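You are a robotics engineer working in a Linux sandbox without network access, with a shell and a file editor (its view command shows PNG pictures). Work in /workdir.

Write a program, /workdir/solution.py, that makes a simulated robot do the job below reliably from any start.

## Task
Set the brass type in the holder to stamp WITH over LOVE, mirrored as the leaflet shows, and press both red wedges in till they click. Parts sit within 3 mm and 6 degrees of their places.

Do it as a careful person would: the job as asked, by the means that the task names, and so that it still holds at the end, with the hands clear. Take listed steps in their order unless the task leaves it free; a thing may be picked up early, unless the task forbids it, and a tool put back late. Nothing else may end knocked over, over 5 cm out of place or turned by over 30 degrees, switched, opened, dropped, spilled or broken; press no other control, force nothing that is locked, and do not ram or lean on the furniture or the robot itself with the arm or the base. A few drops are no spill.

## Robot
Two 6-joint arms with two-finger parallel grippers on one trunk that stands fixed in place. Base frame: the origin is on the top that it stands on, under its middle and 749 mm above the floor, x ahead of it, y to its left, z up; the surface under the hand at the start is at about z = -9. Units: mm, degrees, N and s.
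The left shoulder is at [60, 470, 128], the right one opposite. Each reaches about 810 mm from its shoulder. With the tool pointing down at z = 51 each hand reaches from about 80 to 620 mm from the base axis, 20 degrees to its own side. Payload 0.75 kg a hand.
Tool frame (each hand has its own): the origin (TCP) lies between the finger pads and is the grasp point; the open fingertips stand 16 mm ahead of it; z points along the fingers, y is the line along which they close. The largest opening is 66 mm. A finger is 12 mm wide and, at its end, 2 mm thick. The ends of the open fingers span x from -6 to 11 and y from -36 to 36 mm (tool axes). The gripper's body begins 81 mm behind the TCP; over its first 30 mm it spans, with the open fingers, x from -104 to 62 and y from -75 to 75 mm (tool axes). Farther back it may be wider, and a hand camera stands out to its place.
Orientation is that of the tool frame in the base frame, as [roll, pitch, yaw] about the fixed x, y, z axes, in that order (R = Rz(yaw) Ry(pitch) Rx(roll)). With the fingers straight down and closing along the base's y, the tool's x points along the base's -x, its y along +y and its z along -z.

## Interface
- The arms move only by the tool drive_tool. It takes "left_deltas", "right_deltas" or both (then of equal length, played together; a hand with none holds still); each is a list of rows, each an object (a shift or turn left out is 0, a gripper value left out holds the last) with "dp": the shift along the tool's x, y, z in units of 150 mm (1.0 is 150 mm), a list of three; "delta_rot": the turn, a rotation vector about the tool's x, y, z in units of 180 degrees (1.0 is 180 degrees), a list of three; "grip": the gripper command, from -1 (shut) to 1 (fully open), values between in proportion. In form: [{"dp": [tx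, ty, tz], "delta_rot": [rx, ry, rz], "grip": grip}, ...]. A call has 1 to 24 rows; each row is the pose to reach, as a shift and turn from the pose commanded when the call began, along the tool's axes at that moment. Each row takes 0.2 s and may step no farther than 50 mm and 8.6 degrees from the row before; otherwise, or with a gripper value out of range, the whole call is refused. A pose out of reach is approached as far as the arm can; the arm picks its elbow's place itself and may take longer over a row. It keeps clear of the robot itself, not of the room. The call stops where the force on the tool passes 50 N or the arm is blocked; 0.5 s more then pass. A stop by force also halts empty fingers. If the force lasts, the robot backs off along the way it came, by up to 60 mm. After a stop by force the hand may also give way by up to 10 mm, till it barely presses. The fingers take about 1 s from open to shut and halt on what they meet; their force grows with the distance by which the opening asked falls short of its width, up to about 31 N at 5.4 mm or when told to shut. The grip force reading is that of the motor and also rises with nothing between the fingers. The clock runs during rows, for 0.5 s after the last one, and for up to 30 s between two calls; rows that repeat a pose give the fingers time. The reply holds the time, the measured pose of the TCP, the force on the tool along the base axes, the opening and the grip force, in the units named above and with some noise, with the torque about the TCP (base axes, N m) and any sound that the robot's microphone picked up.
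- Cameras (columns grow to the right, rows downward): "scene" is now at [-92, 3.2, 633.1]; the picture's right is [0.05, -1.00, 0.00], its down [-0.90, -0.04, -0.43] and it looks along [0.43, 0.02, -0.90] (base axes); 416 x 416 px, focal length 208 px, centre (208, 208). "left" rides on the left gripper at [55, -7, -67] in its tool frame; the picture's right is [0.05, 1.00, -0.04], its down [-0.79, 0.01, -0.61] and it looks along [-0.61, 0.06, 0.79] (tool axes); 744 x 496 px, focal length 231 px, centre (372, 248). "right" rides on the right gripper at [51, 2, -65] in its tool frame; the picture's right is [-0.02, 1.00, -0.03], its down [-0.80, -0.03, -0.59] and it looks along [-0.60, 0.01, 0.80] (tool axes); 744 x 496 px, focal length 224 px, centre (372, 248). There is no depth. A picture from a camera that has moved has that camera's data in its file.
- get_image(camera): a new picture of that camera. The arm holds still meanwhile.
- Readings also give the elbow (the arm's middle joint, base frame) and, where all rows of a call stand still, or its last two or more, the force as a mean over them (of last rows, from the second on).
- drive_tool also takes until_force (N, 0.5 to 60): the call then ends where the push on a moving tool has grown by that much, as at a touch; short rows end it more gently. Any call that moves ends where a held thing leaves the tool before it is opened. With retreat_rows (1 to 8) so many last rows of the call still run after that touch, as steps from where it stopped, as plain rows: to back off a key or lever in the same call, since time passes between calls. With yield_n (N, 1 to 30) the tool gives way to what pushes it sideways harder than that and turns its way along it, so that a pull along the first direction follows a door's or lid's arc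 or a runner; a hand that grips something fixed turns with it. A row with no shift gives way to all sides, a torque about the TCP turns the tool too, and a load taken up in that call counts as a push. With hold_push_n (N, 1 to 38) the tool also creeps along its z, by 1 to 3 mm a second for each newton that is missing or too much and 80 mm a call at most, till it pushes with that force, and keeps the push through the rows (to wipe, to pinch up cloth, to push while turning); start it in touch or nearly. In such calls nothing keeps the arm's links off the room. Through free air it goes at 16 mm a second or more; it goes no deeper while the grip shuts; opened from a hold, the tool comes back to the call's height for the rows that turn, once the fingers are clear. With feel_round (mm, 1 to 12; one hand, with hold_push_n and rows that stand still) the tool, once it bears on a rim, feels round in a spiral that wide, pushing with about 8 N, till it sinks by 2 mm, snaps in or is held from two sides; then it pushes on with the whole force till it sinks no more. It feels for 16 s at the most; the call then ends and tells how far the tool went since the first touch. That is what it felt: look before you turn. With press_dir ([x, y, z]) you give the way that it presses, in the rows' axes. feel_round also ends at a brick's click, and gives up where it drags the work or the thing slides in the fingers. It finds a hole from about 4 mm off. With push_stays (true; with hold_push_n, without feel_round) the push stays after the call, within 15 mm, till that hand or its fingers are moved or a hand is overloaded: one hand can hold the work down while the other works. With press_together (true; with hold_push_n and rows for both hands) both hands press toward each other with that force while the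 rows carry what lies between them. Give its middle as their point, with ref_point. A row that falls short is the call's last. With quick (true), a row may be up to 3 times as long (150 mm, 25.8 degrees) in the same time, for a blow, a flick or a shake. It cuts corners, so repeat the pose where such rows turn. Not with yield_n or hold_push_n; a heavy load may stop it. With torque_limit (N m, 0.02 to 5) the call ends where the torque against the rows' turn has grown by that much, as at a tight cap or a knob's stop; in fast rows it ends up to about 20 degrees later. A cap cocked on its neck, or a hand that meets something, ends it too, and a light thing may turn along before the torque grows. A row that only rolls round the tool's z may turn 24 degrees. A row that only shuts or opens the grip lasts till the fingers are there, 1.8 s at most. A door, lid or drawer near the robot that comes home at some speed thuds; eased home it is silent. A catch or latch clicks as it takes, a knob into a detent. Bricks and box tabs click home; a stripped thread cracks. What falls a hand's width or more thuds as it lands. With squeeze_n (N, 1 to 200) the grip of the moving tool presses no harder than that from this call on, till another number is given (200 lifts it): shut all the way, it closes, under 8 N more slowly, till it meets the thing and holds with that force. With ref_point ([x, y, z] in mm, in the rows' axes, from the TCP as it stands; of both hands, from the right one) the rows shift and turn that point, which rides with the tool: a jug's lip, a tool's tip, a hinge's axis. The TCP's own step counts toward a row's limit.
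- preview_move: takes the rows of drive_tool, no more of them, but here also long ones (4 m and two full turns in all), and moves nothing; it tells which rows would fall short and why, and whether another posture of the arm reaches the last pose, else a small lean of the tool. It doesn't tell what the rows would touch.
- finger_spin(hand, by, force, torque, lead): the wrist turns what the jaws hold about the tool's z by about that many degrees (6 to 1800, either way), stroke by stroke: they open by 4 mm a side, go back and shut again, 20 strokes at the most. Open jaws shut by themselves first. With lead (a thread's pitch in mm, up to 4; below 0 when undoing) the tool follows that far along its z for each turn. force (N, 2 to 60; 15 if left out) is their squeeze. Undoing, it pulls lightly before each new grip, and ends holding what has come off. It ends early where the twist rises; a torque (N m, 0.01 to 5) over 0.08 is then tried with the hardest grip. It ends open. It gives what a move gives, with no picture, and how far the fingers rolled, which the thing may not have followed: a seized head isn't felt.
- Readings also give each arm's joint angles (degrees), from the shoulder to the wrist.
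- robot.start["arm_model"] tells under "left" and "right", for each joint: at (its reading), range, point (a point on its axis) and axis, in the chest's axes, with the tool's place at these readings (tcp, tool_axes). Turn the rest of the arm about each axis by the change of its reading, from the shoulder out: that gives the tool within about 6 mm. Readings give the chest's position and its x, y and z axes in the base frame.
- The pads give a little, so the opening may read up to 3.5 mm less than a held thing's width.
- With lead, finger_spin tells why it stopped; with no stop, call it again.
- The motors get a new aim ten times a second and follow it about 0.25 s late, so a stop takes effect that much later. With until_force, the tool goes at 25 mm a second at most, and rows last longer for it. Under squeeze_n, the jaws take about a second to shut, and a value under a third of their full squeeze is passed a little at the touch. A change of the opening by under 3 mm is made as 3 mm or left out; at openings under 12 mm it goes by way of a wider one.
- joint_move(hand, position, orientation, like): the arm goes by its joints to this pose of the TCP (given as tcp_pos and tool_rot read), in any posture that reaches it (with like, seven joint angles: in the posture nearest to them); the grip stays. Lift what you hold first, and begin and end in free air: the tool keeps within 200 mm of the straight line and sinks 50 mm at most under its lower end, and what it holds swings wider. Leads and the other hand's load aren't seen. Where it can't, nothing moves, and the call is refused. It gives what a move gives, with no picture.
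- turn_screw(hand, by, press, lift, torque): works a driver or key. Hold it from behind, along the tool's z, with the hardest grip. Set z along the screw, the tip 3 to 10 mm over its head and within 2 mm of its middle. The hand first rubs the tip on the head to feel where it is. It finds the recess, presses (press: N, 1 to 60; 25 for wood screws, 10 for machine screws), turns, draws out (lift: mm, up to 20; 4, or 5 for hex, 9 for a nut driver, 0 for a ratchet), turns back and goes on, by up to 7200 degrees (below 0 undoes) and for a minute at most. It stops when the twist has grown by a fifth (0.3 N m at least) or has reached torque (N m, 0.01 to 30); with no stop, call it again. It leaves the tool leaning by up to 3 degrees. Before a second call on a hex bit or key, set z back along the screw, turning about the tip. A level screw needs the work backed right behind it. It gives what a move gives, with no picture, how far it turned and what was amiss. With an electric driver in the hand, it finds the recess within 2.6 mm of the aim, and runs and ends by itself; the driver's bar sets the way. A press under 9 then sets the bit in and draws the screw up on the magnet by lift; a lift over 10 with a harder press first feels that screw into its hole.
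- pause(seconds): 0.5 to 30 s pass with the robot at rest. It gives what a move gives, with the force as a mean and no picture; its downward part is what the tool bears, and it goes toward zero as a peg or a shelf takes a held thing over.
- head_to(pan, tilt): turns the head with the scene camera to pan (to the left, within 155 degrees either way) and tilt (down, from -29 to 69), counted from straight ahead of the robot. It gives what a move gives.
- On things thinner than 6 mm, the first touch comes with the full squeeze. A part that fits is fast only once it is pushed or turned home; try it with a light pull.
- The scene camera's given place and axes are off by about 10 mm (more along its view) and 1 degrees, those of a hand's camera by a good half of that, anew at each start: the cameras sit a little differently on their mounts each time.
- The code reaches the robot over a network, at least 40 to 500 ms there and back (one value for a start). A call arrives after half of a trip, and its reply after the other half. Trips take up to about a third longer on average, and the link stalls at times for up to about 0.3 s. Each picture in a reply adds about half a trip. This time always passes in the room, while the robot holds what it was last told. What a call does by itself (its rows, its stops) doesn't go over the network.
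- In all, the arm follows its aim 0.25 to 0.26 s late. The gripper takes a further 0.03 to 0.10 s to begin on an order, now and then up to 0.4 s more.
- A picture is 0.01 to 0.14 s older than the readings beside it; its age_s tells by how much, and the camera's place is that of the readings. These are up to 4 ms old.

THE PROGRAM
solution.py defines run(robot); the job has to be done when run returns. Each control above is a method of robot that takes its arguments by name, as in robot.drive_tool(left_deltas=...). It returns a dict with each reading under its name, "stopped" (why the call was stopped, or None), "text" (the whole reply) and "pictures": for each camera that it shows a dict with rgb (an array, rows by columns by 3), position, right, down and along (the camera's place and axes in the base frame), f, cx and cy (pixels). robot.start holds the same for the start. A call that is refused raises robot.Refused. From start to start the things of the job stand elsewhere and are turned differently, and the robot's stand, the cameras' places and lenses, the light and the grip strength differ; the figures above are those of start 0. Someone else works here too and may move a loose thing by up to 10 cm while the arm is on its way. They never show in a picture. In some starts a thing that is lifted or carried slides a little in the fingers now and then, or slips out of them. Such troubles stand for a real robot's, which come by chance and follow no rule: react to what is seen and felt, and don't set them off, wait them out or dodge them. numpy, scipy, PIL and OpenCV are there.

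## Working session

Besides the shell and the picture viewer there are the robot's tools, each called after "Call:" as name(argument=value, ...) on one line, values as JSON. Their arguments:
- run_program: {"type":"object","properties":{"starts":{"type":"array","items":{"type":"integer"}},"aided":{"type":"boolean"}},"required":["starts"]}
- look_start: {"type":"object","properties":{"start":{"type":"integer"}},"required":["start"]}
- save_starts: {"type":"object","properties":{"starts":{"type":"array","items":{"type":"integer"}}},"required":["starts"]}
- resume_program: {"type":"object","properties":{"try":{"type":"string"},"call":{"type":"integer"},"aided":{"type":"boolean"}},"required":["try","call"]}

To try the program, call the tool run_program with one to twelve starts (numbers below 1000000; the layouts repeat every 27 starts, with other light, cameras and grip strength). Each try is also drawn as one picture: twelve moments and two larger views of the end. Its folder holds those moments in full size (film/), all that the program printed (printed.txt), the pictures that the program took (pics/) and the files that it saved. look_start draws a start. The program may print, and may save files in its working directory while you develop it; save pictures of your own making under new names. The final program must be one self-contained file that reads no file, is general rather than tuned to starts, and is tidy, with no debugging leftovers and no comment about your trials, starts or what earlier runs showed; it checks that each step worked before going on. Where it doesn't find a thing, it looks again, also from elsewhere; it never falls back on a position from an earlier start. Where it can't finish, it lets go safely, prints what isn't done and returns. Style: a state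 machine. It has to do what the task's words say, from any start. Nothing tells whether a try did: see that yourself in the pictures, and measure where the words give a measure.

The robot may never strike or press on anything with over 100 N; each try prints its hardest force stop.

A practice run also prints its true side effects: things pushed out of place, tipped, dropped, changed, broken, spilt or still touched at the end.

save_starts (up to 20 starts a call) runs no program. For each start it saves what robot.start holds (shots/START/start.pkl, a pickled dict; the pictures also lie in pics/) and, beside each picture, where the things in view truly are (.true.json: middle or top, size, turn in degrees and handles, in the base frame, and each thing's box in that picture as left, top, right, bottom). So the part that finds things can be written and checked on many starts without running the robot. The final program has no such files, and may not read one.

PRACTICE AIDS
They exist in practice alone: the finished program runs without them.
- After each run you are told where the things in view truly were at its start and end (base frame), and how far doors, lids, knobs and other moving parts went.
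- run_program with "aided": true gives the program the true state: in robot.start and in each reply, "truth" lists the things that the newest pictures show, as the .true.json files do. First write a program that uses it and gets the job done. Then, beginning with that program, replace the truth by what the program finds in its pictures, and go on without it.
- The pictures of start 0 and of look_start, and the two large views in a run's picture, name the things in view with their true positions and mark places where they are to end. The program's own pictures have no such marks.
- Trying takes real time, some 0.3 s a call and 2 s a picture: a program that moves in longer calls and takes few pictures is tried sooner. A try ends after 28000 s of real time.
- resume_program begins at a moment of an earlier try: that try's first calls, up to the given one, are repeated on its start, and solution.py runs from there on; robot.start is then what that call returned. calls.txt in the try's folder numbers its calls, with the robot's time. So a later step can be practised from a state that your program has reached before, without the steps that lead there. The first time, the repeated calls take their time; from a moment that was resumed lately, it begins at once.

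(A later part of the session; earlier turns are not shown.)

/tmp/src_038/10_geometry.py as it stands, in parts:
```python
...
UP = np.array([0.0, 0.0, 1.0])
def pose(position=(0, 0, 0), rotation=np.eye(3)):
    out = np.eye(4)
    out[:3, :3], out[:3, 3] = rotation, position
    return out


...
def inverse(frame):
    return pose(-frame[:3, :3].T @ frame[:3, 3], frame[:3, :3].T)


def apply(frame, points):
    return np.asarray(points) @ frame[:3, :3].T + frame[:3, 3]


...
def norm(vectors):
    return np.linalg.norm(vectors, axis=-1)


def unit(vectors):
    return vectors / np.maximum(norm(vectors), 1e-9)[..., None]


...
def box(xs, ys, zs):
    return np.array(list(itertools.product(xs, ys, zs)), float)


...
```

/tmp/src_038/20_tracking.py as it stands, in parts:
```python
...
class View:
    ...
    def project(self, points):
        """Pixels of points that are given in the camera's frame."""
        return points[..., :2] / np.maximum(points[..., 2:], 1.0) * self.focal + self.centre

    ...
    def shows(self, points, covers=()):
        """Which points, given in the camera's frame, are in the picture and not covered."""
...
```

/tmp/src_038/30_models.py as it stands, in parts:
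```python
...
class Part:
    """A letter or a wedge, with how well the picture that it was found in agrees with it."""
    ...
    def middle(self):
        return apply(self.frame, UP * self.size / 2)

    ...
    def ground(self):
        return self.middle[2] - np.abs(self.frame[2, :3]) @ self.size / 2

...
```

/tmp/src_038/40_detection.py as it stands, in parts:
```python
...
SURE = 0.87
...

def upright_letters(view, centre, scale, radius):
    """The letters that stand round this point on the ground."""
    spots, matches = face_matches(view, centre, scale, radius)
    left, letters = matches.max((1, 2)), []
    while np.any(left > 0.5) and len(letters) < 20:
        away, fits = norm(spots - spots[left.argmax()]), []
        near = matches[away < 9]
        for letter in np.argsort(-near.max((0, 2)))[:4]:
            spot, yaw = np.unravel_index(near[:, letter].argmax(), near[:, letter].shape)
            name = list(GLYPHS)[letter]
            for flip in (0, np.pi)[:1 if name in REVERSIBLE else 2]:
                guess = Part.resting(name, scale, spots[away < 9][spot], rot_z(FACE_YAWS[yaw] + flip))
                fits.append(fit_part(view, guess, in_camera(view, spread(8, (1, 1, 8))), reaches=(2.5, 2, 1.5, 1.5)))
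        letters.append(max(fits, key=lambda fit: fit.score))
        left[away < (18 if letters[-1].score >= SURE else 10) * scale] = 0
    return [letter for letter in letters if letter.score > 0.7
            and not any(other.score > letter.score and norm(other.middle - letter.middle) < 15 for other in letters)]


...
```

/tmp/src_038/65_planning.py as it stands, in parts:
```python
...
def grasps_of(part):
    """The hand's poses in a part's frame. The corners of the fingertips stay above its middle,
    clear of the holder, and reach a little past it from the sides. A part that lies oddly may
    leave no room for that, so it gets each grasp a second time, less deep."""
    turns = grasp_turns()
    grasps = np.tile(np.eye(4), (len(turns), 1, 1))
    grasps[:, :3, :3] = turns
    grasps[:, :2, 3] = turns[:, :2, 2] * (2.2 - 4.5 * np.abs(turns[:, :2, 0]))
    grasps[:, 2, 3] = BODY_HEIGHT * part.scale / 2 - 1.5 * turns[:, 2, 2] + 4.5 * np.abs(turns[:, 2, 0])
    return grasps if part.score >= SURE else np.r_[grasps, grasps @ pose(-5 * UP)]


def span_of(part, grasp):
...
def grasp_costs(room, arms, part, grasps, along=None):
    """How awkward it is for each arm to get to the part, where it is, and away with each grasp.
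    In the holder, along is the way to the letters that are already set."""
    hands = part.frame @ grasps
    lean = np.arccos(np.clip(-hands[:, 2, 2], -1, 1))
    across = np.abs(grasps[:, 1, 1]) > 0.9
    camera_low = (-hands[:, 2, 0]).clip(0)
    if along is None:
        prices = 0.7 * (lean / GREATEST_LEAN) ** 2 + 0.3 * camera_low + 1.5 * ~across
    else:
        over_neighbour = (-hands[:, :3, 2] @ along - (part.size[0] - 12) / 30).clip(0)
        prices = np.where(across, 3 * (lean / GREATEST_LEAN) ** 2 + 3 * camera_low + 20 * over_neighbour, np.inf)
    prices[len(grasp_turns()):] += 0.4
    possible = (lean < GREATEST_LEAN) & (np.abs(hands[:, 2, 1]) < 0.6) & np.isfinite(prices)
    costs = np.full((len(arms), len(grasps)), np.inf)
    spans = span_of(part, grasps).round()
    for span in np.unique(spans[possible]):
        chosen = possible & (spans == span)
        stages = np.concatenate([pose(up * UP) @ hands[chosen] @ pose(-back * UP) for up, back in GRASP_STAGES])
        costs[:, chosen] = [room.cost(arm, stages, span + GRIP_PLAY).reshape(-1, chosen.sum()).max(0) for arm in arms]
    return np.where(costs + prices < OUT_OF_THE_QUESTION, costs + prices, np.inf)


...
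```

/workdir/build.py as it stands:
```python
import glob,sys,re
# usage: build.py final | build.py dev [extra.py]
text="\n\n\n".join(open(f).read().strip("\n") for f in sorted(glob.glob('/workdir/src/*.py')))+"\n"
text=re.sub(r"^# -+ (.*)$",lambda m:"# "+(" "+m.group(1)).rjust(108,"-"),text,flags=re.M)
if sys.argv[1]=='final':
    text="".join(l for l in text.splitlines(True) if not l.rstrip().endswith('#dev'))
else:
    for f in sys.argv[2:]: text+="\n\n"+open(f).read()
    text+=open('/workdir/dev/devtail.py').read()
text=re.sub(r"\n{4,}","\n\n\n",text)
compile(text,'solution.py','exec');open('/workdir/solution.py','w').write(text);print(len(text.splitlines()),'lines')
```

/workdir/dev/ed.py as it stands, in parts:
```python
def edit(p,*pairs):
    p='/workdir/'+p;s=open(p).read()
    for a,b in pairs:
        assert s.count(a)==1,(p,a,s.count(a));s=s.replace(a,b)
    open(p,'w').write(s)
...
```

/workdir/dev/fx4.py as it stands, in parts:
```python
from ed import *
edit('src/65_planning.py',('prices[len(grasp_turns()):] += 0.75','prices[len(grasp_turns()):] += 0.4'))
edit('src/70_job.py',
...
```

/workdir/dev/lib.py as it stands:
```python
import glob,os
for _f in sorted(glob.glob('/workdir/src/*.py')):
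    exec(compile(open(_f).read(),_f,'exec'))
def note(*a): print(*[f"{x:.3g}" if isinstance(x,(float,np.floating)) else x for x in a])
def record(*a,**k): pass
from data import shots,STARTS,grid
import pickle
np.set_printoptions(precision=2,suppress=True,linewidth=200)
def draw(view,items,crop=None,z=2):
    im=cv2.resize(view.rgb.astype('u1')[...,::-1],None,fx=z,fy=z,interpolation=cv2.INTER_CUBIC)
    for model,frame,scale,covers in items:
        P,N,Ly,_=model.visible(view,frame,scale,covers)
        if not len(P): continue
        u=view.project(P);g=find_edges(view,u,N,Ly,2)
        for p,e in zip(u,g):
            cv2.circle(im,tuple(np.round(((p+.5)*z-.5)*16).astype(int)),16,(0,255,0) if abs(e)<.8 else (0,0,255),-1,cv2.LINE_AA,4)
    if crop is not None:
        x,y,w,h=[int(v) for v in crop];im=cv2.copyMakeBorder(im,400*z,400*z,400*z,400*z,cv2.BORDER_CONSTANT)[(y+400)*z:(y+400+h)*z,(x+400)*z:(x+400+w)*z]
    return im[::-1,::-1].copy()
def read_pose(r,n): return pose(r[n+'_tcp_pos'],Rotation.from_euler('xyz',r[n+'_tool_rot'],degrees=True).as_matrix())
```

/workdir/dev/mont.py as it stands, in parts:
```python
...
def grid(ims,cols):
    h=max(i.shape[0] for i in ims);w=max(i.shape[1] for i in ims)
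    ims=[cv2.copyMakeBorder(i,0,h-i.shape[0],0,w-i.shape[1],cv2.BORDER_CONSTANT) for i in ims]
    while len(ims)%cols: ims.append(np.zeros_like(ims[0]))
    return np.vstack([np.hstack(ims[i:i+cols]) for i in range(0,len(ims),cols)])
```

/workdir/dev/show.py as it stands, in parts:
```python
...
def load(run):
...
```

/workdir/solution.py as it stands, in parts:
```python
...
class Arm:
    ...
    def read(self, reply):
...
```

```bash
cd /workdir/dev && cat > fx5.py <<'EOF'
from ed import *
edit('src/65_planning.py',
('''    leave no room for that, so it gets each grasp a second time, less deep."""''','''    leave no room for that, so it may also be gripped less deeply, across the line."""'''),
('''np.r_[grasps, grasps @ pose(-5 * UP)]

''','''np.r_[grasps, grasps[closes_across(grasps)] @ pose(-5 * UP)]


def closes_across(grasps):
    return np.abs(grasps[:, 1, 1]) > 0.9

'''),
('''    across = np.abs(grasps[:, 1, 1]) > 0.9
    camera_low = (-hands[:, 2, 0]).clip(0)''','''    across, camera_low = closes_across(grasps), (-hands[:, 2, 0]).clip(0)'''))
EOF
python3 fx5.py; cd ..; n=$(grep -n "STATE SEARCH" runs/040_start207/notes.txt | head -1 | cut -d: -f1); sed -n "$((n-22)),$((n+90))p" runs/040_start207/notes.txt | grep -v "STATE CHOOSE\|calibration\|found [A-Z] " | cut -c1-150; grep "overview\|found wedge" runs/040_start207/notes.txt | head -6 | cut -c1-220
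```

```text
[235 p80 494s] in hand O 0.843 [ 0.2 0.2 -0.4 -0.7 0.6 0.2] 0.843 [ 0.2 0.2 -0.4 -0.7 0.6 0.2]
[235 p80 494s] STATE INSERT
[236 p80 500s] surprise left [-0.81 1.39 -3.24 0.38 0.19 0.1 ]
[237 p81 500s] in hand O 0.88 [-0. 0.1 0. -0.1 0. -0.1] 0.88 [-0. 0.1 0. -0.1 0. -0.1]
[237 p81 500s] holder 0.85 163 [1.15 1.13 1.13] [-0.1 0.06 -0.21]
[237 p81 500s] over slot [-4.4 -1. 33.09 -0.08 0.35 0.16]
[239 p82 502s] in hand O 0.893 [ 0. 0. 0. -0.1 0.1 -0. ] 0.893 [ 0. 0. 0. -0.1 0.1 -0. ]
[239 p82 502s] holder 0.819 157 [1.15 1.12 1.12] [ 0.06 0.26 -0.06]
[239 p82 502s] over slot [-3.79 -0.19 26.63 -0.07 0.3 0.08]
[241 p83 505s] in hand O 0.906 [ 0. 0. -0.1 -0. -0. -0. ] 0.906 [ 0. 0. -0.1 -0. -0. -0. ]
[241 p83 505s] holder 0.821 145 [1.15 1.12 1.12] [ 0.33 -0.1 -0.27]
[241 p83 505s] over slot [-3.43 0.05 12.51 0.01 0.19 0.1 ]
[242 p83 508s] down [-3.87 0.31 2.8 0.1 0.21 0.14]
[243 p83 510s] slid [ 0.03 0.04 -0.06 0.1 0.41 -0.25]
[245 p83 514s] STATE CHECK_SLOT
[246 p84 514s] holder 0.818 180 [1.14 1.12 1.12] [-0.14 0.04 0.13]
[246 p84 514s] SET O 0.953 [ 0.01 -0.48 0.28] -0.782 1.16
[246 p84 514s] STATE SEARCH
[247 p84 516s] sync left [-0.06 1.2 0.52 0.03 0.1 -0.07] None
[251 p85 528s] STATE SEARCH
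[254 p86 536s] STATE SEARCH
[256 p87 541s] found wedge 0.972 [217.01 152.72 8.03] -3.18 [-0. 0. 1.] -6.04
[256 p87 541s] stray [284.69 -84.39 16.72]
[256 p87 541s] stray [319.32 -84.32 16.72]
[256 p87 541s] stray [201.57 266.2 16.72]
[256 p87 541s] stray [291.97 223.58 16.72]
[256 p87 541s] stray [350.57 261.95 16.72]
[256 p87 541s] STATE INSPECT
[260 p88 554s] STATE EXAMINE
[272 p93 585s] examined 5
[272 p93 585s] STATE INSPECT
[274 p94 593s] STATE EXAMINE
[285 p99 622s] examined 5
[285 p99 622s] STATE SEARCH
[287 p100 630s] STATE SEARCH
[289 p101 634s] STATE SEARCH
[291 p102 638s] STATE SEARCH
[295 p103 651s] stray [276.51 423.66 16.72]
[295 p103 651s] STATE SEARCH
[298 p104 661s] stray [ 647.92 -387.05 16.72]
[298 p104 661s] stray [ 716.31 -369.66 16.72]
[298 p104 661s] stray [ 707.7 -357.13 16.72]
[298 p104 661s] STATE SEARCH
[301 p105 669s] stray [337.8 225.21 16.72]
[301 p105 669s] STATE SEARCH
[304 p106 676s] STATE INSPECT
[306 p107 681s] STATE PLAN
[306 p107 681s] plan V right costs 0.0383 0.0274 2.51 grasp z [ 0.17 -0. -0.98] to [194.86 24.22 -3.28] [0. 0. 1.]
[306 p107 681s] STATE PICK
[308 p108 686s] track 0.957 [ 0.72 0.07 -1.58 -0.77 -0.08 0. ] ground 0.0446
[310 p109 688s] track 0.947 [-0.07 -0.13 0.05 -0.34 -0.17 -0.1 ] ground 0.016
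[312 p110 691s] track 0.926 [ 0.09 -0.04 0.41 0.35 0.09 0. ] ground 0.502
[312 p110 691s] at grasp [ 0.25 -0.56 0.73 0.22 -0.04 -0.06] 35
[313 p110 693s] closed 25.5 26 33.2
[315 p111 695s] in hand V 0.884 [-0.2 0. -0.5 -0.4 -0.4 0.2] 0.884 [-0.2 0. -0.5 -0.4 -0.4 0.2]
[315 p111 695s] STATE PUT_DOWN
[318 p112 703s] in hand V 0.937 [ 0. 0.1 -0.2 -0.2 -0.2 -0. ] 0.937 [ 0. 0.1 -0.2 -0.2 -0.2 -0. ]
[6 p1 12s] overview [295. 55.] [array([ 247.5, -207.5], dtype=float32), array([286.69, 342.64], dtype=float32)] [array([222.96, 160.37]), array([ 313. , -277.43])] [640. 512.5]
[30 p10 77s] found wedge 0.968 [ 305.74 -288.11 12.01] 0.512 [-0.02 0.02 1. ] 120
[33 p11 87s] found wedge 0.956 [ 305.19 -287.45 11.88] 0.581 [ 0. -0.01 1. ] 120
[42 p14 112s] found wedge 0.804 [220.3 151.66 6.51] -2.49 [-0.98 0.2 0.04] 12.4
[73 p24 181s] found wedge 0.941 [ 305.28 -287.63 12.23] 0.904 [-0.01 -0. 1. ] 120
[149 p51 324s] found wedge 0.981 [ 304.68 -288.65 13.13] 1.71 [-0.01 -0.01 1. ] 120
```

```bash
cd /workdir; grep "found V\|\[ *\(19[0-9]\|20[0-9]\)\.[0-9 ]* -\(30\|29\|31\)" runs/040_start207/notes.txt | cut -c1-120 | head -20; grep " p10 \| p11 \| p85 " runs/040_start207/notes.txt | grep found | cut -c1-90; cd dev; python3 show.py 040_start207 f10 f11 f85 f106
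```

```text
[33 p11 87s] found V 0.957 [ 198.31 -304.75 13.1 ] 0.841 [ 0. -0. 1.] -155
[44 p15 116s] found V 0.911 [244.76 342.85 15.88] 2.8 [0.03 0.03 1. ] 82.3
[304 p106 676s] found V 0.921 [ 197.69 -305.84 12.71] 0.325 [-0.01 0. 1. ] -155
[306 p107 681s] found V 0.944 [ 197.82 -305.03 12.01] -0.287 [-0. -0. 1.] -155
[323 p113 713s] found V 0.965 [195.09 23.46 8.28] -4.03 [-0. -0. 1.] -90
[30 p10 77s] found L 0.972 [ 221.36 -203.65 14.32] 2.01 [ 0. -0.01 1. ] -137
[30 p10 77s] found F 0.952 [ 296.34 -149.02 -4.23] -16.6 [-0.01 -0.01 1. ] -89.7
[30 p10 77s] found I 0.968 [ 290.14 -248.66 13.25] 0.956 [-0.01 0. 1. ] 164
[30 p10 77s] found wedge 0.968 [ 305.74 -288.11 12.01] 0.512 [-0.02 0.02 1. ] 120
[33 p11 87s] found L 0.946 [ 221.35 -203.67 13.99] 1.59 [-0. -0.01 1. ] -137
[33 p11 87s] found I 0.988 [ 289.85 -248.45 12.82] 0.557 [0. 0. 1.] 164
[33 p11 87s] found V 0.957 [ 198.31 -304.75 13.1 ] 0.841 [ 0. -0. 1.] -155
[33 p11 87s] found T 0.952 [ 205.75 -138.2 13.72] 1.28 [ 0.01 -0.01 1. ] -94.4
[33 p11 87s] found F 0.961 [ 289.5 -143.22 -2.38] -14.8 [ 0. -0.02 1. ] -89.2
[33 p11 87s] found wedge 0.956 [ 305.19 -287.45 11.88] 0.581 [ 0. -0.01 1. ] 120
[251 p85 528s] found F 0.936 [ 296.73 -141.34 -5.41] -17.8 [-0. -0.01 1. ] -89.6
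```

View /tmp/m.png

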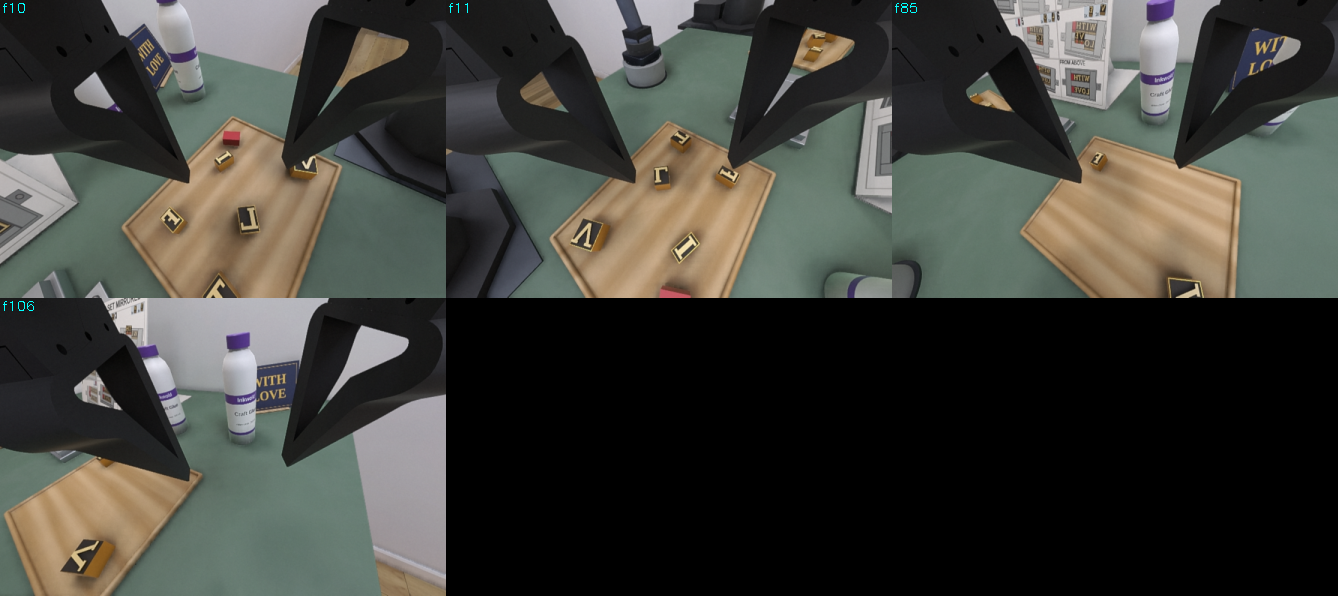

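```bash
cd /workdir/dev; grep -n "^SURE" ../src/*.py; python3 - <<'EOF'
from show import *
n=0;bad=[];ims=[]
for run in sorted(glob.glob('/workdir/runs/03[2-8]_*')+glob.glob('/workdir/runs/040_*')):
    if not os.path.exists(run+'/log.pkl'): continue
    L,view=load(run)
    truth={m['pic']:m['reply'].get('truth') for m in L if m['kind']=='call' and m['reply'].get('pictures')}
    for m in L:
        if m['kind']=='scan' and truth[m['pic']]:
            for name,frame,score in m['found']:
                p=Part(name,frame,m['scale'],score);eye=m['pose'][:3,3]
                T=sorted([(norm(np.cross(unit(p.middle-eye),t['centre']-eye)),t['name']) for t in truth[m['pic']] if t['name'].startswith('letter')])
                if score>=SURE and T and T[0][0]<15:
                    n+=1
                    if not any(d<22 and nm[7]==name.lower() for d,nm in T):
                        bad.append((run[14:],m['pic'],name,T[0][1][7],round(score,2),'from aim',round(norm(p.middle[:2]-m['centre'][:2]))))
                        v=view(m['pic'],m);u=v.project(apply(inverse(v.pose),p.middle))
                        ims.append(draw(v,[],(u[0]-40,u[1]-40,80,80),2))
print(n,len(bad));print(*bad[:30],sep='\n');cv2.imwrite('/tmp/m.png',grid(ims[:30],6))
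EOF
```

```text
../src/40_detection.py:4:SURE = 0.87
1887 6
('036_start40', 11, 'F', 'e', np.float64(0.88), 'from aim', 54)
('036_start45', 15, 'L', 'h', np.float64(0.91), 'from aim', 64)
('037_start43', 272, 'I', 'n', np.float64(0.91), 'from aim', 142)
('037_start48', 12, 'F', 'e', np.float64(0.91), 'from aim', 96)
('037_start50', 13, 'F', 'e', np.float64(0.93), 'from aim', 93)
('040_start207', 15, 'V', 'a', np.float64(0.91), 'from aim', 63)
```

View /tmp/m.png

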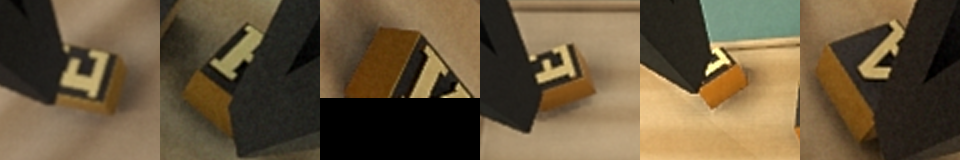

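```bash
cd /workdir/dev && sed -n 1,8p ../src/40_detection.py && cat > fx6.py <<'EOF'
from ed import *
edit('src/40_detection.py',
('''def upright_letters(view, centre, scale, radius):
    """The letters that stand round this point on the ground."""''','''def face_in_full(view, letter):
    face = box(*[np.linspace(-0.55, 0.55, 5)] * 2, (1,)) * letter.size
    return view.shows(apply(inverse(view.pose) @ letter.frame, face)).all()


def upright_letters(view, centre, scale, radius):
    """The letters that stand round this point on the ground. One that is partly hidden isn't sure."""'''),
('''        left[away < (18 if letters[-1].score >= SURE else 10) * scale] = 0
''','''        left[away < (18 if letters[-1].score >= SURE else 10) * scale] = 0
'''),
('''    return [letter for letter in letters if letter.score > 0.7
            and not any(other.score > letter.score and norm(other.middle - letter.middle) < 15 for other in letters)]
''','''    letters = [letter for letter in letters if letter.score > 0.7
               and not any(other.score > letter.score and norm(other.middle - letter.middle) < 15 for other in letters)]
    for letter in letters:
        letter.score *= 1 if face_in_full(view, letter) else SURE
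    return letters
'''))
EOF
python3 fx6.py; python3 - <<'EOF'
from show import *
n=0;aim=[];bad=[]
B={('036_start40', 11, 'F'),('036_start45', 15, 'L'),('037_start43', 272, 'I'),('037_start48', 12, 'F'),('037_start50', 13, 'F'),('040_start207', 15, 'V')}
tot=hid=0
for run in sorted(glob.glob('/workdir/runs/03[4-8]_*')+glob.glob('/workdir/runs/040_*')):
    if not os.path.exists(run+'/log.pkl'): continue
    L,view=load(run);v=None
    for m in L:
        if m['kind']=='scan':
            v=view(m['pic'],m)
            for name,frame,score in m['found']:
                p=Part(name,frame,m['scale'],score)
                if score<SURE: continue
                full=face_in_full(v,p);tot+=1;hid+=not full
                if (run[14:],m['pic'],name) in B: bad.append(bool(full))
                if m['radius']==130 and norm(p.middle[:2]-m['centre'][:2])<20:
                    n+=1
                    if not full: aim.append((run[14:],m['pic'],name))
print('all',tot,'hidden',hid,'misread counted full',bad,'aimed',n,aim)
EOF
```

```text
# ---------------------------------------------------------- finding parts with a hand's camera

SURE = 0.87
FACE_YAWS = np.arange(0, 360, 12) * DEG
UPRIGHT = np.eye(3)
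ON_SIDE = rot_y(90 * DEG)
RESTS = (UPRIGHT, ON_SIDE, ON_SIDE.T, rot_x(90 * DEG), rot_x(-90 * DEG), rot_x(180 * DEG))
all 2640 hidden 434 misread counted full [False, False, False, False, False, False] aimed 452 []
```

```bash
cd /workdir && python3 build.py final && wc -l solution.py && awk 'length>120' solution.py | wc -l && python3 dev/unused.py; grep -n "note(\|#dev" solution.py | head; python3 -c "import ast;ast.parse(open('/workdir/solution.py').read());print('parse ok')"; diff /tmp/solution_039.py solution.py
```

```text
2177 lines
2177 solution.py
0
unused def run
parse ok
681a682,686
> def face_in_full(view, letter):
>     face = box(*[np.linspace(-0.55, 0.55, 5)] * 2, (1,)) * letter.size
>     return view.shows(apply(inverse(view.pose) @ letter.frame, face)).all()
> 
> 
683c688
<     """The letters that stand round this point on the ground."""
---
>     """The letters that stand round this point on the ground. One that is partly hidden isn't sure."""
697,698c702,706
<     return [letter for letter in letters if letter.score > 0.7
<             and not any(other.score > letter.score and norm(other.middle - letter.middle) < 15 for other in letters)]
---
>     letters = [letter for letter in letters if letter.score > 0.7
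>                and not any(other.score > letter.score and norm(other.middle - letter.middle) < 15 for other in letters)]
>     for letter in letters:
>         letter.score *= 1 if face_in_full(view, letter) else SURE
>     return letters
1418c1426
<     leave no room for that, so it gets each grasp a second time, less deep."""
---
>     leave no room for that, so it may also be gripped less deeply, across the line."""
1424c1432,1436
<     return grasps if part.score >= SURE else np.r_[grasps, grasps @ pose(-5 * UP)]
---
>     return grasps if part.score >= SURE else np.r_[grasps, grasps[closes_across(grasps)] @ pose(-5 * UP)]
> 
> 
> def closes_across(grasps):
>     return np.abs(grasps[:, 1, 1]) > 0.9
1436,1437c1448
<     across = np.abs(grasps[:, 1, 1]) > 0.9
<     camera_low = (-hands[:, 2, 0]).clip(0)
---
>     across, camera_low = closes_across(grasps), (-hands[:, 2, 0]).clip(0)
```

```bash
cd /workdir && sed -n 1,520p solution.py
```

```text
"""Sets the brass type WITH over LOVE in the holder and locks both lines with their wedges.

Lengths are in mm and poses are 4 x 4 matrices. The arms' readings are too rough for this job,
so every grasp and every insertion is steered by the hand's camera, which sees the fingers,
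the part and the holder in one picture.
"""
import itertools
import re
from contextlib import suppress
from dataclasses import dataclass, field
from enum import Enum, auto
from functools import cached_property, lru_cache

import cv2
import numpy as np
from numpy.lib.stride_tricks import sliding_window_view
from scipy.ndimage import distance_transform_edt, gaussian_filter
from scipy.spatial import ConvexHull
from scipy.spatial.transform import Rotation, Slerp


# --------------------------------------------------------------------------------------------------- geometry

DEG = np.pi / 180
UP = np.array([0.0, 0.0, 1.0])


def pose(position=(0, 0, 0), rotation=np.eye(3)):
    out = np.eye(4)
    out[:3, :3], out[:3, 3] = rotation, position
    return out


def spin(vector):
    return cv2.Rodrigues(np.asarray(vector, float))[0]


def spin_of(rotation):
    return Rotation.from_matrix(rotation).as_rotvec()


def rot_x(angle):
    return spin((angle, 0, 0))


def rot_y(angle):
    return spin((0, angle, 0))


def rot_z(angle):
    return spin((0, 0, angle))


def inverse(frame):
    return pose(-frame[:3, :3].T @ frame[:3, 3], frame[:3, :3].T)


def apply(frame, points):
    return np.asarray(points) @ frame[:3, :3].T + frame[:3, 3]


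def shifted(frame, shift):
    return pose(frame[:3, 3] + shift, frame[:3, :3])


def nudged(frame, step):
    """The frame shifted by step[:3] and turned about its origin by step[3:], in outer axes."""
    return pose(frame[:3, 3] + step[:3], spin(step[3:6]) @ frame[:3, :3])


def difference(new, old):
    """The step that nudges old to new."""
    return np.r_[new[:3, 3] - old[:3, 3], spin_of(new[:3, :3] @ old[:3, :3].T)]


def norm(vectors):
    return np.linalg.norm(vectors, axis=-1)


def unit(vectors):
    return vectors / np.maximum(norm(vectors), 1e-9)[..., None]


def yaw_of(frame, axis=0):
    return np.arctan2(frame[1, axis], frame[0, axis])


def spread(mm, degrees):
    """Standard deviations of a pose, from one or three values each for shift and turn."""
    return np.r_[np.broadcast_to(mm, 3), np.broadcast_to(degrees, 3) * DEG]


def box(xs, ys, zs):
    return np.array(list(itertools.product(xs, ys, zs)), float)


class Solid:
    """A convex body: its corners, and its planes with normals . x + offsets <= 0 inside."""

    def __init__(self, corners, planes=None):
        self.corners = np.asarray(corners, float)
        if planes is None:
            planes = np.unique(ConvexHull(self.corners).equations.round(5), axis=0)
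        self.normals, self.offsets = planes[:, :3], planes[:, 3]

    def at(self, frame, margin=0.0, scale=1.0):
        normals = self.normals @ frame[:3, :3].T
        offsets = self.offsets * scale - normals @ frame[:3, 3] - margin
        return Solid(apply(frame, self.corners * scale), np.c_[normals, offsets])

    def gap_to(self, points):
        """How far each point lies outside, at least."""
        return np.max(points @ self.normals.T + self.offsets, -1)

    def hides(self, points):
        """Which of the points this body covers, seen from the origin."""
        slope = points @ self.normals.T
        slope[np.abs(slope) < 1e-9] = 1e-9
        crossing = -self.offsets / slope
        enter = np.where(slope < 0, crossing, 0).max(1)
        leave = np.where(slope > 0, crossing, 1).min(1)
        return np.maximum(enter, 0) < np.minimum(leave, 1)

    def faces(self):
        """The corners of each face, anticlockwise from outside."""
        for normal, offset in zip(self.normals, self.offsets):
            ring = self.corners[np.abs(self.corners @ normal + offset) < 0.01]
            spokes = ring - ring.mean(0)
            yield ring[np.argsort(np.arctan2(spokes @ np.cross(normal, spokes[0]), spokes @ spokes[0]))]


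# ----------------------------------------------------------------------------------------------- arm geometry

SHOULDERS = {"left": np.array([60.0, 470.0, 128.0]), "right": np.array([60.0, -470.0, 128.0])}
UPPER_ARM, ELBOW_CRANK, FOREARM, HAND_LENGTH = 305.85, 11.227 * DEG, 300.0, 199.7
FINGERTIPS = pose((3.4, 0, 16))
JOINT_LIMITS = np.array([(-175, 175), (-104, 70), (2, 178), (-175, 175), (-105, 126), (-175, 175)]) * DEG


def linkage(side, joints):
    """The tool's pose, and a point on each joint's axis with that axis."""
    shoulder = SHOULDERS[side]
    waist = rot_z(joints[0])
    elbow = shoulder + waist @ rot_y(joints[1] + ELBOW_CRANK)[:, 2] * UPPER_ARM
    forearm = waist @ rot_y(joints[1] + joints[2]) @ rot_z(joints[3])
    wrist = elbow + forearm[:, 2] * FOREARM
    hand = forearm @ rot_y(joints[4]) @ rot_z(joints[5])
    points = np.array([shoulder, shoulder, elbow, wrist, wrist, wrist])
    axes = np.array([UP, waist[:, 1], waist[:, 1], forearm[:, 2], forearm[:, 1], hand[:, 2]])
    return pose(wrist + hand[:, 2] * HAND_LENGTH, hand), points, axes


def joints_for(side, tools):
    """Joint angles for one or many tool poses, elbow up. Out of reach, the arm is stretched out."""
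    wrist = tools[..., :3, 3] - tools[..., :3, 2] * HAND_LENGTH - SHOULDERS[side]
    waist = np.arctan2(wrist[..., 1], wrist[..., 0])
    bend = np.arccos(np.clip((norm(wrist) ** 2 - UPPER_ARM ** 2 - FOREARM ** 2) / (2 * UPPER_ARM * FOREARM), -1, 1))
    upper = (np.arctan2(norm(wrist[..., :2]), wrist[..., 2])
             - np.arctan2(FOREARM * np.sin(bend), UPPER_ARM + FOREARM * np.cos(bend)))
    hand = Rotation.from_euler("ZY", np.stack([waist, upper + bend], -1)).inv().as_matrix() @ tools[..., :3, :3]
    return np.stack([waist, upper - ELBOW_CRANK, bend + ELBOW_CRANK, np.arctan2(hand[..., 1, 2], hand[..., 0, 2]),
                     np.arccos(np.clip(hand[..., 2, 2], -1, 1)), np.arctan2(hand[..., 2, 1], -hand[..., 2, 0])], -1)


def joint_loads(side, joints):
    """Roughly the torque that the arm's weight puts on each joint, in N m."""
    tool, points, axes = linkage(side, joints)
    centres = [(points[1] + 2 * points[2]) / 3, (points[2] + points[3]) / 2, points[3] + 75 * tool[:3, 2]]
    loads = np.zeros(6)
    for centre, weight, bearers in zip(centres, (8.0, 7.0, 8.0), (2, 3, 6)):
        loads[:bearers] += np.sum(np.cross(centre - points, -weight * UP) * axes, 1)[:bearers] / 1000
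    return loads


def jacobian(side, joints):
    tool, points, axes = linkage(side, joints)
    return np.c_[np.cross(axes, tool[:3, 3] - points), axes].T


# --------------------------------------------------------------------------------- fitting models to pictures

BRIGHT, DARK, RED, BRASS, METAL, CREASE = range(6)
EDGE_CONTRAST = np.array([0.035, 0.05, 0.035, 0.03, 0.02, 0.03])


class View:
    """One picture. Each of its layers is high on one kind of surface."""

    def __init__(self, picture):
        self.rgb = picture["rgb"].astype(np.float32)
        self.focal = picture["f"]
        self.centre = np.array([picture["cx"], picture["cy"]]) - 0.5
        self.size = np.array(self.rgb.shape[1::-1])
        axes = np.c_[picture["right"], picture["down"], picture["along"]]
        self.given = pose(picture["position"], spin(spin_of(axes)))
        self.pose = self.given
        self.covers = []
        self.known_slopes = {}
        red, green, blue = cv2.split(cv2.GaussianBlur(self.rgb, (0, 0), 0.6))
        light = 0.4 * red + 0.5 * green + 0.1 * blue
        self.level = cv2.GaussianBlur(light, (0, 0), 2.0) + 25
        self.layers = [light, -light, red - 1.4 * green, 0.2 * red + 0.6 * green - 1.4 * blue,
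                       0.7 * red + 0.5 * blue - green, red]

    @cached_property
    def red_mask(self):
        red, green, blue = cv2.split(cv2.GaussianBlur(self.rgb, (0, 0), 0.8) + 4)
        return np.uint8((red > 1.75 * green) & (red * blue > 1.25 * green ** 2) & (red > 30))

    @cached_property
    def brass_mask(self):
        red, green, blue = cv2.split(cv2.GaussianBlur(self.rgb, (0, 0), 0.8) + 4)
        yellow = cv2.GaussianBlur(np.log(np.minimum(green, 1.05 * red) / blue), (0, 0), 1.0)
        yellower = cv2.morphologyEx(yellow, cv2.MORPH_TOPHAT, np.ones((71, 71), np.uint8))
        return np.uint8((yellower > 0.3) & (yellow > 0.5))

    def slopes(self, layer, blur):
        """Which way a layer rises at each pixel; the length nears 1 at clear edges."""
        if (layer, blur) not in self.known_slopes:
            smooth = cv2.GaussianBlur(self.layers[layer], (0, 0), blur)
            slope = np.dstack(np.gradient(smooth)[::-1]) * blur / self.level[..., None]
            self.known_slopes[layer, blur] = slope / (norm(slope)[..., None] + 1.5 * EDGE_CONTRAST[layer])
        return self.known_slopes[layer, blur]

    def project(self, points):
        """Pixels of points that are given in the camera's frame."""
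        return points[..., :2] / np.maximum(points[..., 2:], 1.0) * self.focal + self.centre

    def rays(self, pixels):
        flat = (np.asarray(pixels, float) - self.centre) / self.focal
        return np.concatenate([flat, np.ones_like(flat[..., :1])], -1) @ self.pose[:3, :3].T

    def on_plane(self, pixels, height):
        rays = self.rays(pixels)
        return self.pose[:3, 3] + rays * (height - self.pose[2, 3]) / np.minimum(rays[..., 2:], -0.02)

    def shows(self, points, covers=()):
        """Which points, given in the camera's frame, are in the picture and not covered."""
        pixels = self.project(points)
        seen = (points[:, 2] > 15) & np.all((pixels > 3) & (pixels < self.size - 4), 1)
        for solid in (*self.covers, *covers):
            seen[seen] = ~solid.hides(points[seen])
        return seen


def sample(layer, pixels):
    return cv2.remap(layer, pixels.astype(np.float32), None, cv2.INTER_CUBIC,
                     borderMode=cv2.BORDER_REPLICATE)


class Model:
    """Points along a thing's edges. Each borders on a face that is high in one layer of a view."""

    def __init__(self, solids=()):
        self.solids = list(solids)
        self.table = np.zeros((0, 13))

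    def add_edge(self, start, end, normal, layer, spacing, other=(0, 0, 0), trim=0.5):
        """The face lies to the left of the edge. With the other face's normal, the edge counts
        only where it is part of the outline, and a crease only where it isn't."""
        start, end = np.asarray(start, float), np.asarray(end, float)
        length, way = norm(end - start), unit(end - start)
        count = max(1, round((length - 2 * trim) / spacing))
        along = trim + (np.arange(count) + 0.5) / count * (length - 2 * trim)
        rest = np.tile(np.r_[way * (length - 2 * trim) / count, normal, other, layer], (count, 1))
        self.table = np.r_[self.table, np.c_[start + along[:, None] * way, rest]]

    def add_ring(self, ring, normal, layer, spacing, trim=0.5):
        for start, end in zip(ring, np.roll(ring, -1, 0)):
            self.add_edge(start, end, normal, layer, spacing, trim=trim)

    def add_outline(self, solid, layer, spacing, skip=None):
        for normal, ring in zip(solid.normals, solid.faces()):
            if skip is not None and normal @ skip > 0.99:
                continue
            for start, end in zip(ring, np.roll(ring, -1, 0)):
                away = np.abs(solid.normals @ (start + end) / 2 + solid.offsets)
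                other = solid.normals[np.argmin(away + (solid.normals @ normal > 0.9999))]
                self.add_edge(start, end, normal, layer, spacing, other)

    def visible(self, view, frame, scale, covers=()):
        """The edge points in sight (camera frame), with their normals in the picture, their layers
        and their weights, which are low where the points crowd together."""
        turn = frame[:3, :3].T
        points = apply(frame, self.table[:, :3] * scale)
        sight = unit(points)
        face, other = (-np.sum(self.table[:, first:first + 3] @ turn * sight, 1) for first in (6, 9))
        seen = np.where(self.table[:, 12] == CREASE, np.minimum(face, other) > 0.15, (face > 0.05) & (other <= 0.05))
        own = [solid.at(frame, -0.05, scale) for solid in self.solids]
        seen[seen] = view.shows(points[seen], (*covers, *own))
        points = points[seen]
        way = view.project(points + self.table[seen, 3:6] @ turn) - view.project(points)
        return points, unit(way[:, ::-1] * (1, -1)), self.table[seen, 12].astype(int), np.minimum(norm(way) / 2, 1)


def find_edges(view, pixels, normals, layers, reach):
    """How far along its normal each point's nearest clear edge lies; NaN where there is none."""
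    steps = np.arange(-reach - 1.5, reach + 1.6, 0.5)
    lines = pixels[:, None] + steps[:, None] * normals[:, None]
    aside = 0.7 * normals[:, None, ::-1] * (1, -1)
    values = np.zeros(lines.shape[:2])
    for layer in np.unique(layers):
        rows = layers == layer
        values[rows] = sum(sample(view.layers[layer], lines[rows] + side * aside[rows])
                           for side in (-1, 1)) / 2
    slope = values[:, 2:] - values[:, :-2]
    slope = np.where(layers[:, None] == CREASE, np.abs(slope), slope)
    before, peak, after = slope[:, :-2], slope[:, 1:-1], slope[:, 2:]
    strength = peak / sample(view.level, lines[:, 2:-2]) / EDGE_CONTRAST[layers, None]
    strength *= (peak >= before) & (peak > after) & (strength > 1)
    best = np.argmax(np.sqrt(np.abs(strength)) * np.exp(-(steps[2:-2] / reach) ** 2), 1)
    at = np.arange(len(best)), best
    bend = np.minimum(before[at] - 2 * peak[at] + after[at], -1e-6)
    return np.where(strength[at] > 0, steps[2 + best] + 0.25 * (before[at] - after[at]) / bend, np.nan)


def edge_slopes(view, points, normals, origin):
    """How the points move along their normals in the picture when the model is nudged."""
    depth = points[:, 2:]
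    shift = np.c_[normals, -np.sum(normals * points[:, :2], 1, keepdims=True) / depth] * view.focal / depth
    return np.c_[shift, np.cross(points - origin, shift)]


@dataclass
class Fit:
    """A model's pose in a camera's frame, with what the picture says for it."""
    frame: np.ndarray
    support: float = 0.0
    count: int = 0
    information: np.ndarray = field(default_factory=lambda: np.zeros((6, 6)))


def fit_model(view, model, frame, scale, doubt, reaches=(6, 4, 3, 2, 2), covers=(), prior=None):
    """Draws a model on to the edges of a picture. doubt is the covariance about the prior pose."""
    prior = frame if prior is None else prior
    stiffness = np.diag(np.r_[np.zeros(6), np.full(len(EDGE_CONTRAST), 1 / 0.2 ** 2)])
    stiffness[:6, :6] = np.linalg.inv(doubt)
    fit = Fit(frame)
    for reach in reaches:
        points, normals, layers, shares = model.visible(view, frame, scale, covers)
        if len(points) < 12:
            return Fit(frame)
        gaps = find_edges(view, view.project(points), normals, layers, reach)
        found = ~np.isnan(gaps)
        if found.sum() < 8:
            return Fit(frame, count=len(points))
        bloom = np.eye(len(EDGE_CONTRAST))[layers]
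        slopes, gaps = np.c_[edge_slopes(view, points, normals, frame[:3, 3]), bloom][found], gaps[found]
        pull = stiffness[:, :6] @ difference(prior, frame)
        rest = gaps
        for width in (reach, reach / 2, reach / 3, reach / 4):
            weights = shares[found] / (1 + (rest / width) ** 2) / (0.3 * reach) ** 2
            normal_matrix = slopes.T @ (slopes * weights[:, None])
            step = np.linalg.solve(normal_matrix + stiffness, slopes.T @ (weights * gaps) + pull)
            rest = gaps - slopes @ step
        frame = nudged(frame, step)
        coupling = normal_matrix[:6, 6:]
        lost = coupling @ np.linalg.solve((normal_matrix + stiffness)[6:, 6:], coupling.T)
        support = shares[found] @ np.exp(-rest ** 2) / shares.sum()
        fit = Fit(frame, support, len(points), normal_matrix[:6, :6] - lost)
    return fit


def batches(count, size=1000):
    """Slices through a long array, to save memory."""
    return [slice(first, first + size) for first in range(0, count, size)]


def edge_scores(view, model, frame, scale, shifts, covers, blur):
    """How well a model lies on the picture's edges under each of these shifts."""
    points, normals, layers, shares = model.visible(view, frame, scale, covers)
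    scores, total = np.zeros(len(shifts)), 3.0
    for layer in np.unique(layers):
        rows = np.flatnonzero(layers == layer)[::1 + len(points) // 150]
        for batch in batches(len(shifts)):
            pixels = np.clip(view.project(points[rows] + shifts[batch, None]).round().astype(int), 0, view.size - 1)
            rises = np.sum(view.slopes(layer, blur)[pixels[..., 1], pixels[..., 0]] * normals[rows], 2)
            scores[batch] += (np.abs(rises) if layer == CREASE else rises) @ shares[rows]
        total += shares[rows].sum()
    return scores / total


def rough_poses(view, model, frames, scale, shifts, count, covers=(), blur=2.0):
    """Of these poses of a model, each under all these shifts, those that lie best on edges."""
    results = []
    for frame in frames:
        scores = edge_scores(view, model, frame, scale, shifts, covers, blur)
        for _ in range(count):
            best = np.argmax(scores)
            results.append((scores[best], shifted(frame, shifts[best])))
            scores[norm(shifts - shifts[best]) < 3] = -np.inf
    return [found for _, found in sorted(results, key=lambda result: -result[0])[:count]]


# --------------------------------------------------------------------------------------- shapes of the things

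FINGER_EDGE = np.array([(-19.4, 4.03, -40), (-4.93, -0.05, 0), (4.93, -0.05, 0), (4.93, 1.69, 0), (8.51, 9.77, -18)])
FINGER_ROOT = [(-5, 2, 0), (-27, 5, -61), (22, 5, -61), (-27, 24, -61), (22, 24, -61), (15, 20, -38)]
FINGER = [Solid(np.r_[FINGER_EDGE, FINGER_ROOT] * (1, side, 1)) for side in (1, -1)]


def finger_model(opening):
    model = Model()
    for side in (1, -1):
        corners = (FINGER_EDGE + (0, opening / 2, 0)) * (1, side, 1)
        for first in (0, 1, 3):
            model.add_edge(*corners[first:first + 2][::-side], (0.6, 0, -0.8), DARK, 1.0, trim=1.0)
    return model


def finger_solids(tool, opening, margin):
    return [solid.at(tool @ pose((0, side * opening / 2, 0)), margin)
            for side, solid in zip((1, -1), FINGER)]


def rectangle(x_from, x_to, y_from, y_to, height):
    return np.array([(x_from, y_from, height), (x_to, y_from, height),
                     (x_to, y_to, height), (x_from, y_to, height)], float)


CHANNEL_LENGTH, CHANNEL_WIDTH, CHANNEL_DEPTH, LINE_OFFSET = 102.2, 25.8, 10.0, 24.0
HOLDER_FLOOR, TRAY_FLOOR, TRAY_RIM = 12.0, 5.0, 9.0


@lru_cache(None)
def holder_model():
    """The holder's frame lies in the channels' floor, x along the lines and y up the letters."""
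    model = Model([Solid(box((-84.4, 84.4), (-55.4, 55.4), (-HOLDER_FLOOR, -1.2)))])
    end, inner, outer = CHANNEL_LENGTH / 2, LINE_OFFSET - CHANNEL_WIDTH / 2, LINE_OFFSET + CHANNEL_WIDTH / 2

    def add_face(xs, ys, height, layer, spacing):
        model.add_ring(rectangle(*sorted(xs), *sorted(ys), height), UP, layer, spacing, trim=1.5)

    def add_wall(xs, ys, lead_x, lead_y):
        top = np.add(xs, lead_x), np.add(ys, lead_y)
        model.solids.append(Solid(np.r_[box(xs, ys, (0, CHANNEL_DEPTH - 3)), box(*top, (CHANNEL_DEPTH,))]))
        add_face(*top, CHANNEL_DEPTH, BRIGHT, 3.0)

    add_wall((-end, end), (-inner, inner), (-0.2, 0.2), (1.5, -1.5))
    for side in (1, -1):
        add_wall((-end, end), (side * outer, side * 50.1), (-0.2, 0.2), (side * 1.5, 0))
        add_wall((side * end, side * 80.1), (-50.1, 50.1), (side * 1.55, 0), 0)
        add_face((-end, end), (side * inner, side * outer), 0, BRIGHT, 4.0)
        add_face((side * 80, side * 106.6), (-11.5, 11.5), -8.4, METAL, 4.0)
    add_face((-84.4, 84.4), (-55.4, 55.4), -1.2, METAL, 8.0)
    return model


def both_halves(right):
    right = np.array(right, float)
    return np.r_[right, (right[::-1] * (-1, 1))[right[::-1, 0] > 0]]


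def with_foot(head, flip=(1, -1), order=-1):
    return np.r_[head, np.array(head)[::order] * flip]


def oval(half_width, half_height):
    angles = np.arange(0, 360, 15) * DEG
    return np.c_[half_width * np.cos(angles), half_height * np.sin(angles)]


WEDGE = "wedge"
BODY_DEPTH, BODY_HEIGHT, TYPE_HEIGHT, WEDGE_HEIGHT = 25.0, 21.0, 23.5, 21.5
REVERSIBLE = ("I", "H", "O", "N", WEDGE)
WIDTHS = dict(W=30, I=12, T=20, H=23, L=19, O=22.6, V=25.8, E=17.6, N=21.5, A=27.2, F=16.4, wedge=16)

# The outlines of the mirrored letters, the spare ones included.
GLYPHS = dict(
    W=[both_halves([(0, 4.2), (3.7, -9.6), (7.3, -9.6), (11.1, 7.3), (13.6, 7.3), (13.6, 9.6), (6.2, 9.6),
                    (6.2, 7.3), (7.75, 7.3), (5.25, -3.2), (1.75, 9.6)])],
    I=[both_halves(with_foot([(4.55, -9.6), (4.55, -7.3), (2.1, -7.3)]))],
    T=[both_halves([(3.7, -9.6), (3.7, -7.3), (2.05, -7.3), (2.05, 6.75), (6.25, 6.75), (6.25, 3.4),
                    (8.45, 3.4), (8.45, 9.6)])],
    H=[both_halves(with_foot([(4.3, -1.45), (4.3, -7.3), (2.65, -7.3), (2.65, -9.6), (10.15, -9.6),
                              (10.15, -7.3), (8.45, -7.3)]))],
    L=[np.array([(-7.85, -9.6), (7.85, -9.6), (7.85, -7.3), (6.3, -7.3), (6.3, 7.3), (7.85, 7.3), (7.85, 9.6),
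                 (0.55, 9.6), (0.55, 7.3), (2.2, 7.3), (2.2, -6.75), (-5.65, -6.75), (-5.65, -3.4),
                 (-7.85, -3.4)])],
    O=[oval(9.85, 9.7), oval(5.75, 6.75)[::-1]],
    V=[both_halves([(1.8, -9.6), (8.4, 7.3), (11.35, 7.3), (11.35, 9.6), (3.85, 9.6), (3.85, 7.3), (4.9, 7.3),
                    (0, -4.7)])],
    E=[with_foot([(5.6, 7.3), (7.3, 7.3), (7.3, 9.6), (-7.3, 9.6), (-7.3, 3.8), (-5.05, 3.8), (-5.05, 6.75),
                  (1.55, 6.75), (1.55, 1.35), (-3.45, 1.35)])],
    N=[with_foot([(3.4, 3.0), (3.4, -7.3), (1.7, -7.3), (1.7, -9.6), (9.25, -9.6), (9.25, -7.3), (7.5, -7.3),
                  (7.5, 7.3), (9.25, 7.3), (9.25, 9.6), (1.7, 9.6), (1.7, 7.3), (2.4, 7.3)], (-1, -1), 1)],
    A=[both_halves([(4.7, -4.6), (5.8, -7.3), (4.65, -7.3), (4.65, -9.6), (12.1, -9.6), (12.1, -7.3),
                    (9.2, -7.3), (1.8, 9.6)]), both_halves([(0, 5.4), (3.4, -2.2)])],
    F=[np.array([(-0.8, -9.6), (6.7, -9.6), (6.7, -7.3), (4.95, -7.3), (4.95, 7.3), (6.7, 7.3), (6.7, 9.6),
                 (-6.7, 9.6), (-6.7, 3.8), (-4.45, 3.8), (-4.45, 6.75), (0.85, 6.75), (0.85, 1.35),
                 (-2.6, 1.35), (-2.6, -1.35), (0.85, -1.35), (0.85, -7.3), (-0.8, -7.3)])])


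@lru_cache(None)
def body_of(name):
    """A part's frame lies in the middle of its foot, x along the line and y up the letter."""
    x, y = WIDTHS[name] / 2, BODY_DEPTH / 2
    height, (cut_x, cut_y, cut_z) = (WEDGE_HEIGHT, (4, 1, 7.2)) if name == WEDGE else (BODY_HEIGHT, (1, 1, 1.5))
    foot = rectangle(cut_x - x, x - cut_x, cut_y - y, y - cut_y, 0)
    return Solid(np.r_[box((-x, x), (-y, y), (cut_z, height)), foot])


@lru_cache(None)
def block_model(name):
    model = Model([body_of(name)])
    model.add_outline(body_of(name), RED if name == WEDGE else BRASS, 2.5)
    model.add_outline(body_of(name), CREASE, 8.0)
    return model


@lru_cache(None)
def part_model(name, tumbled=False):
    model = Model([body_of(name)])
    if name == WEDGE:
        model.add_outline(body_of(name), RED, 1.0)
        model.add_outline(body_of(name), CREASE, 3.0)
        return model
    model.add_outline(body_of(name), BRASS, 1.5, skip=UP)
    if tumbled:
        model.add_outline(body_of(name), CREASE, 4.0, skip=UP)
```

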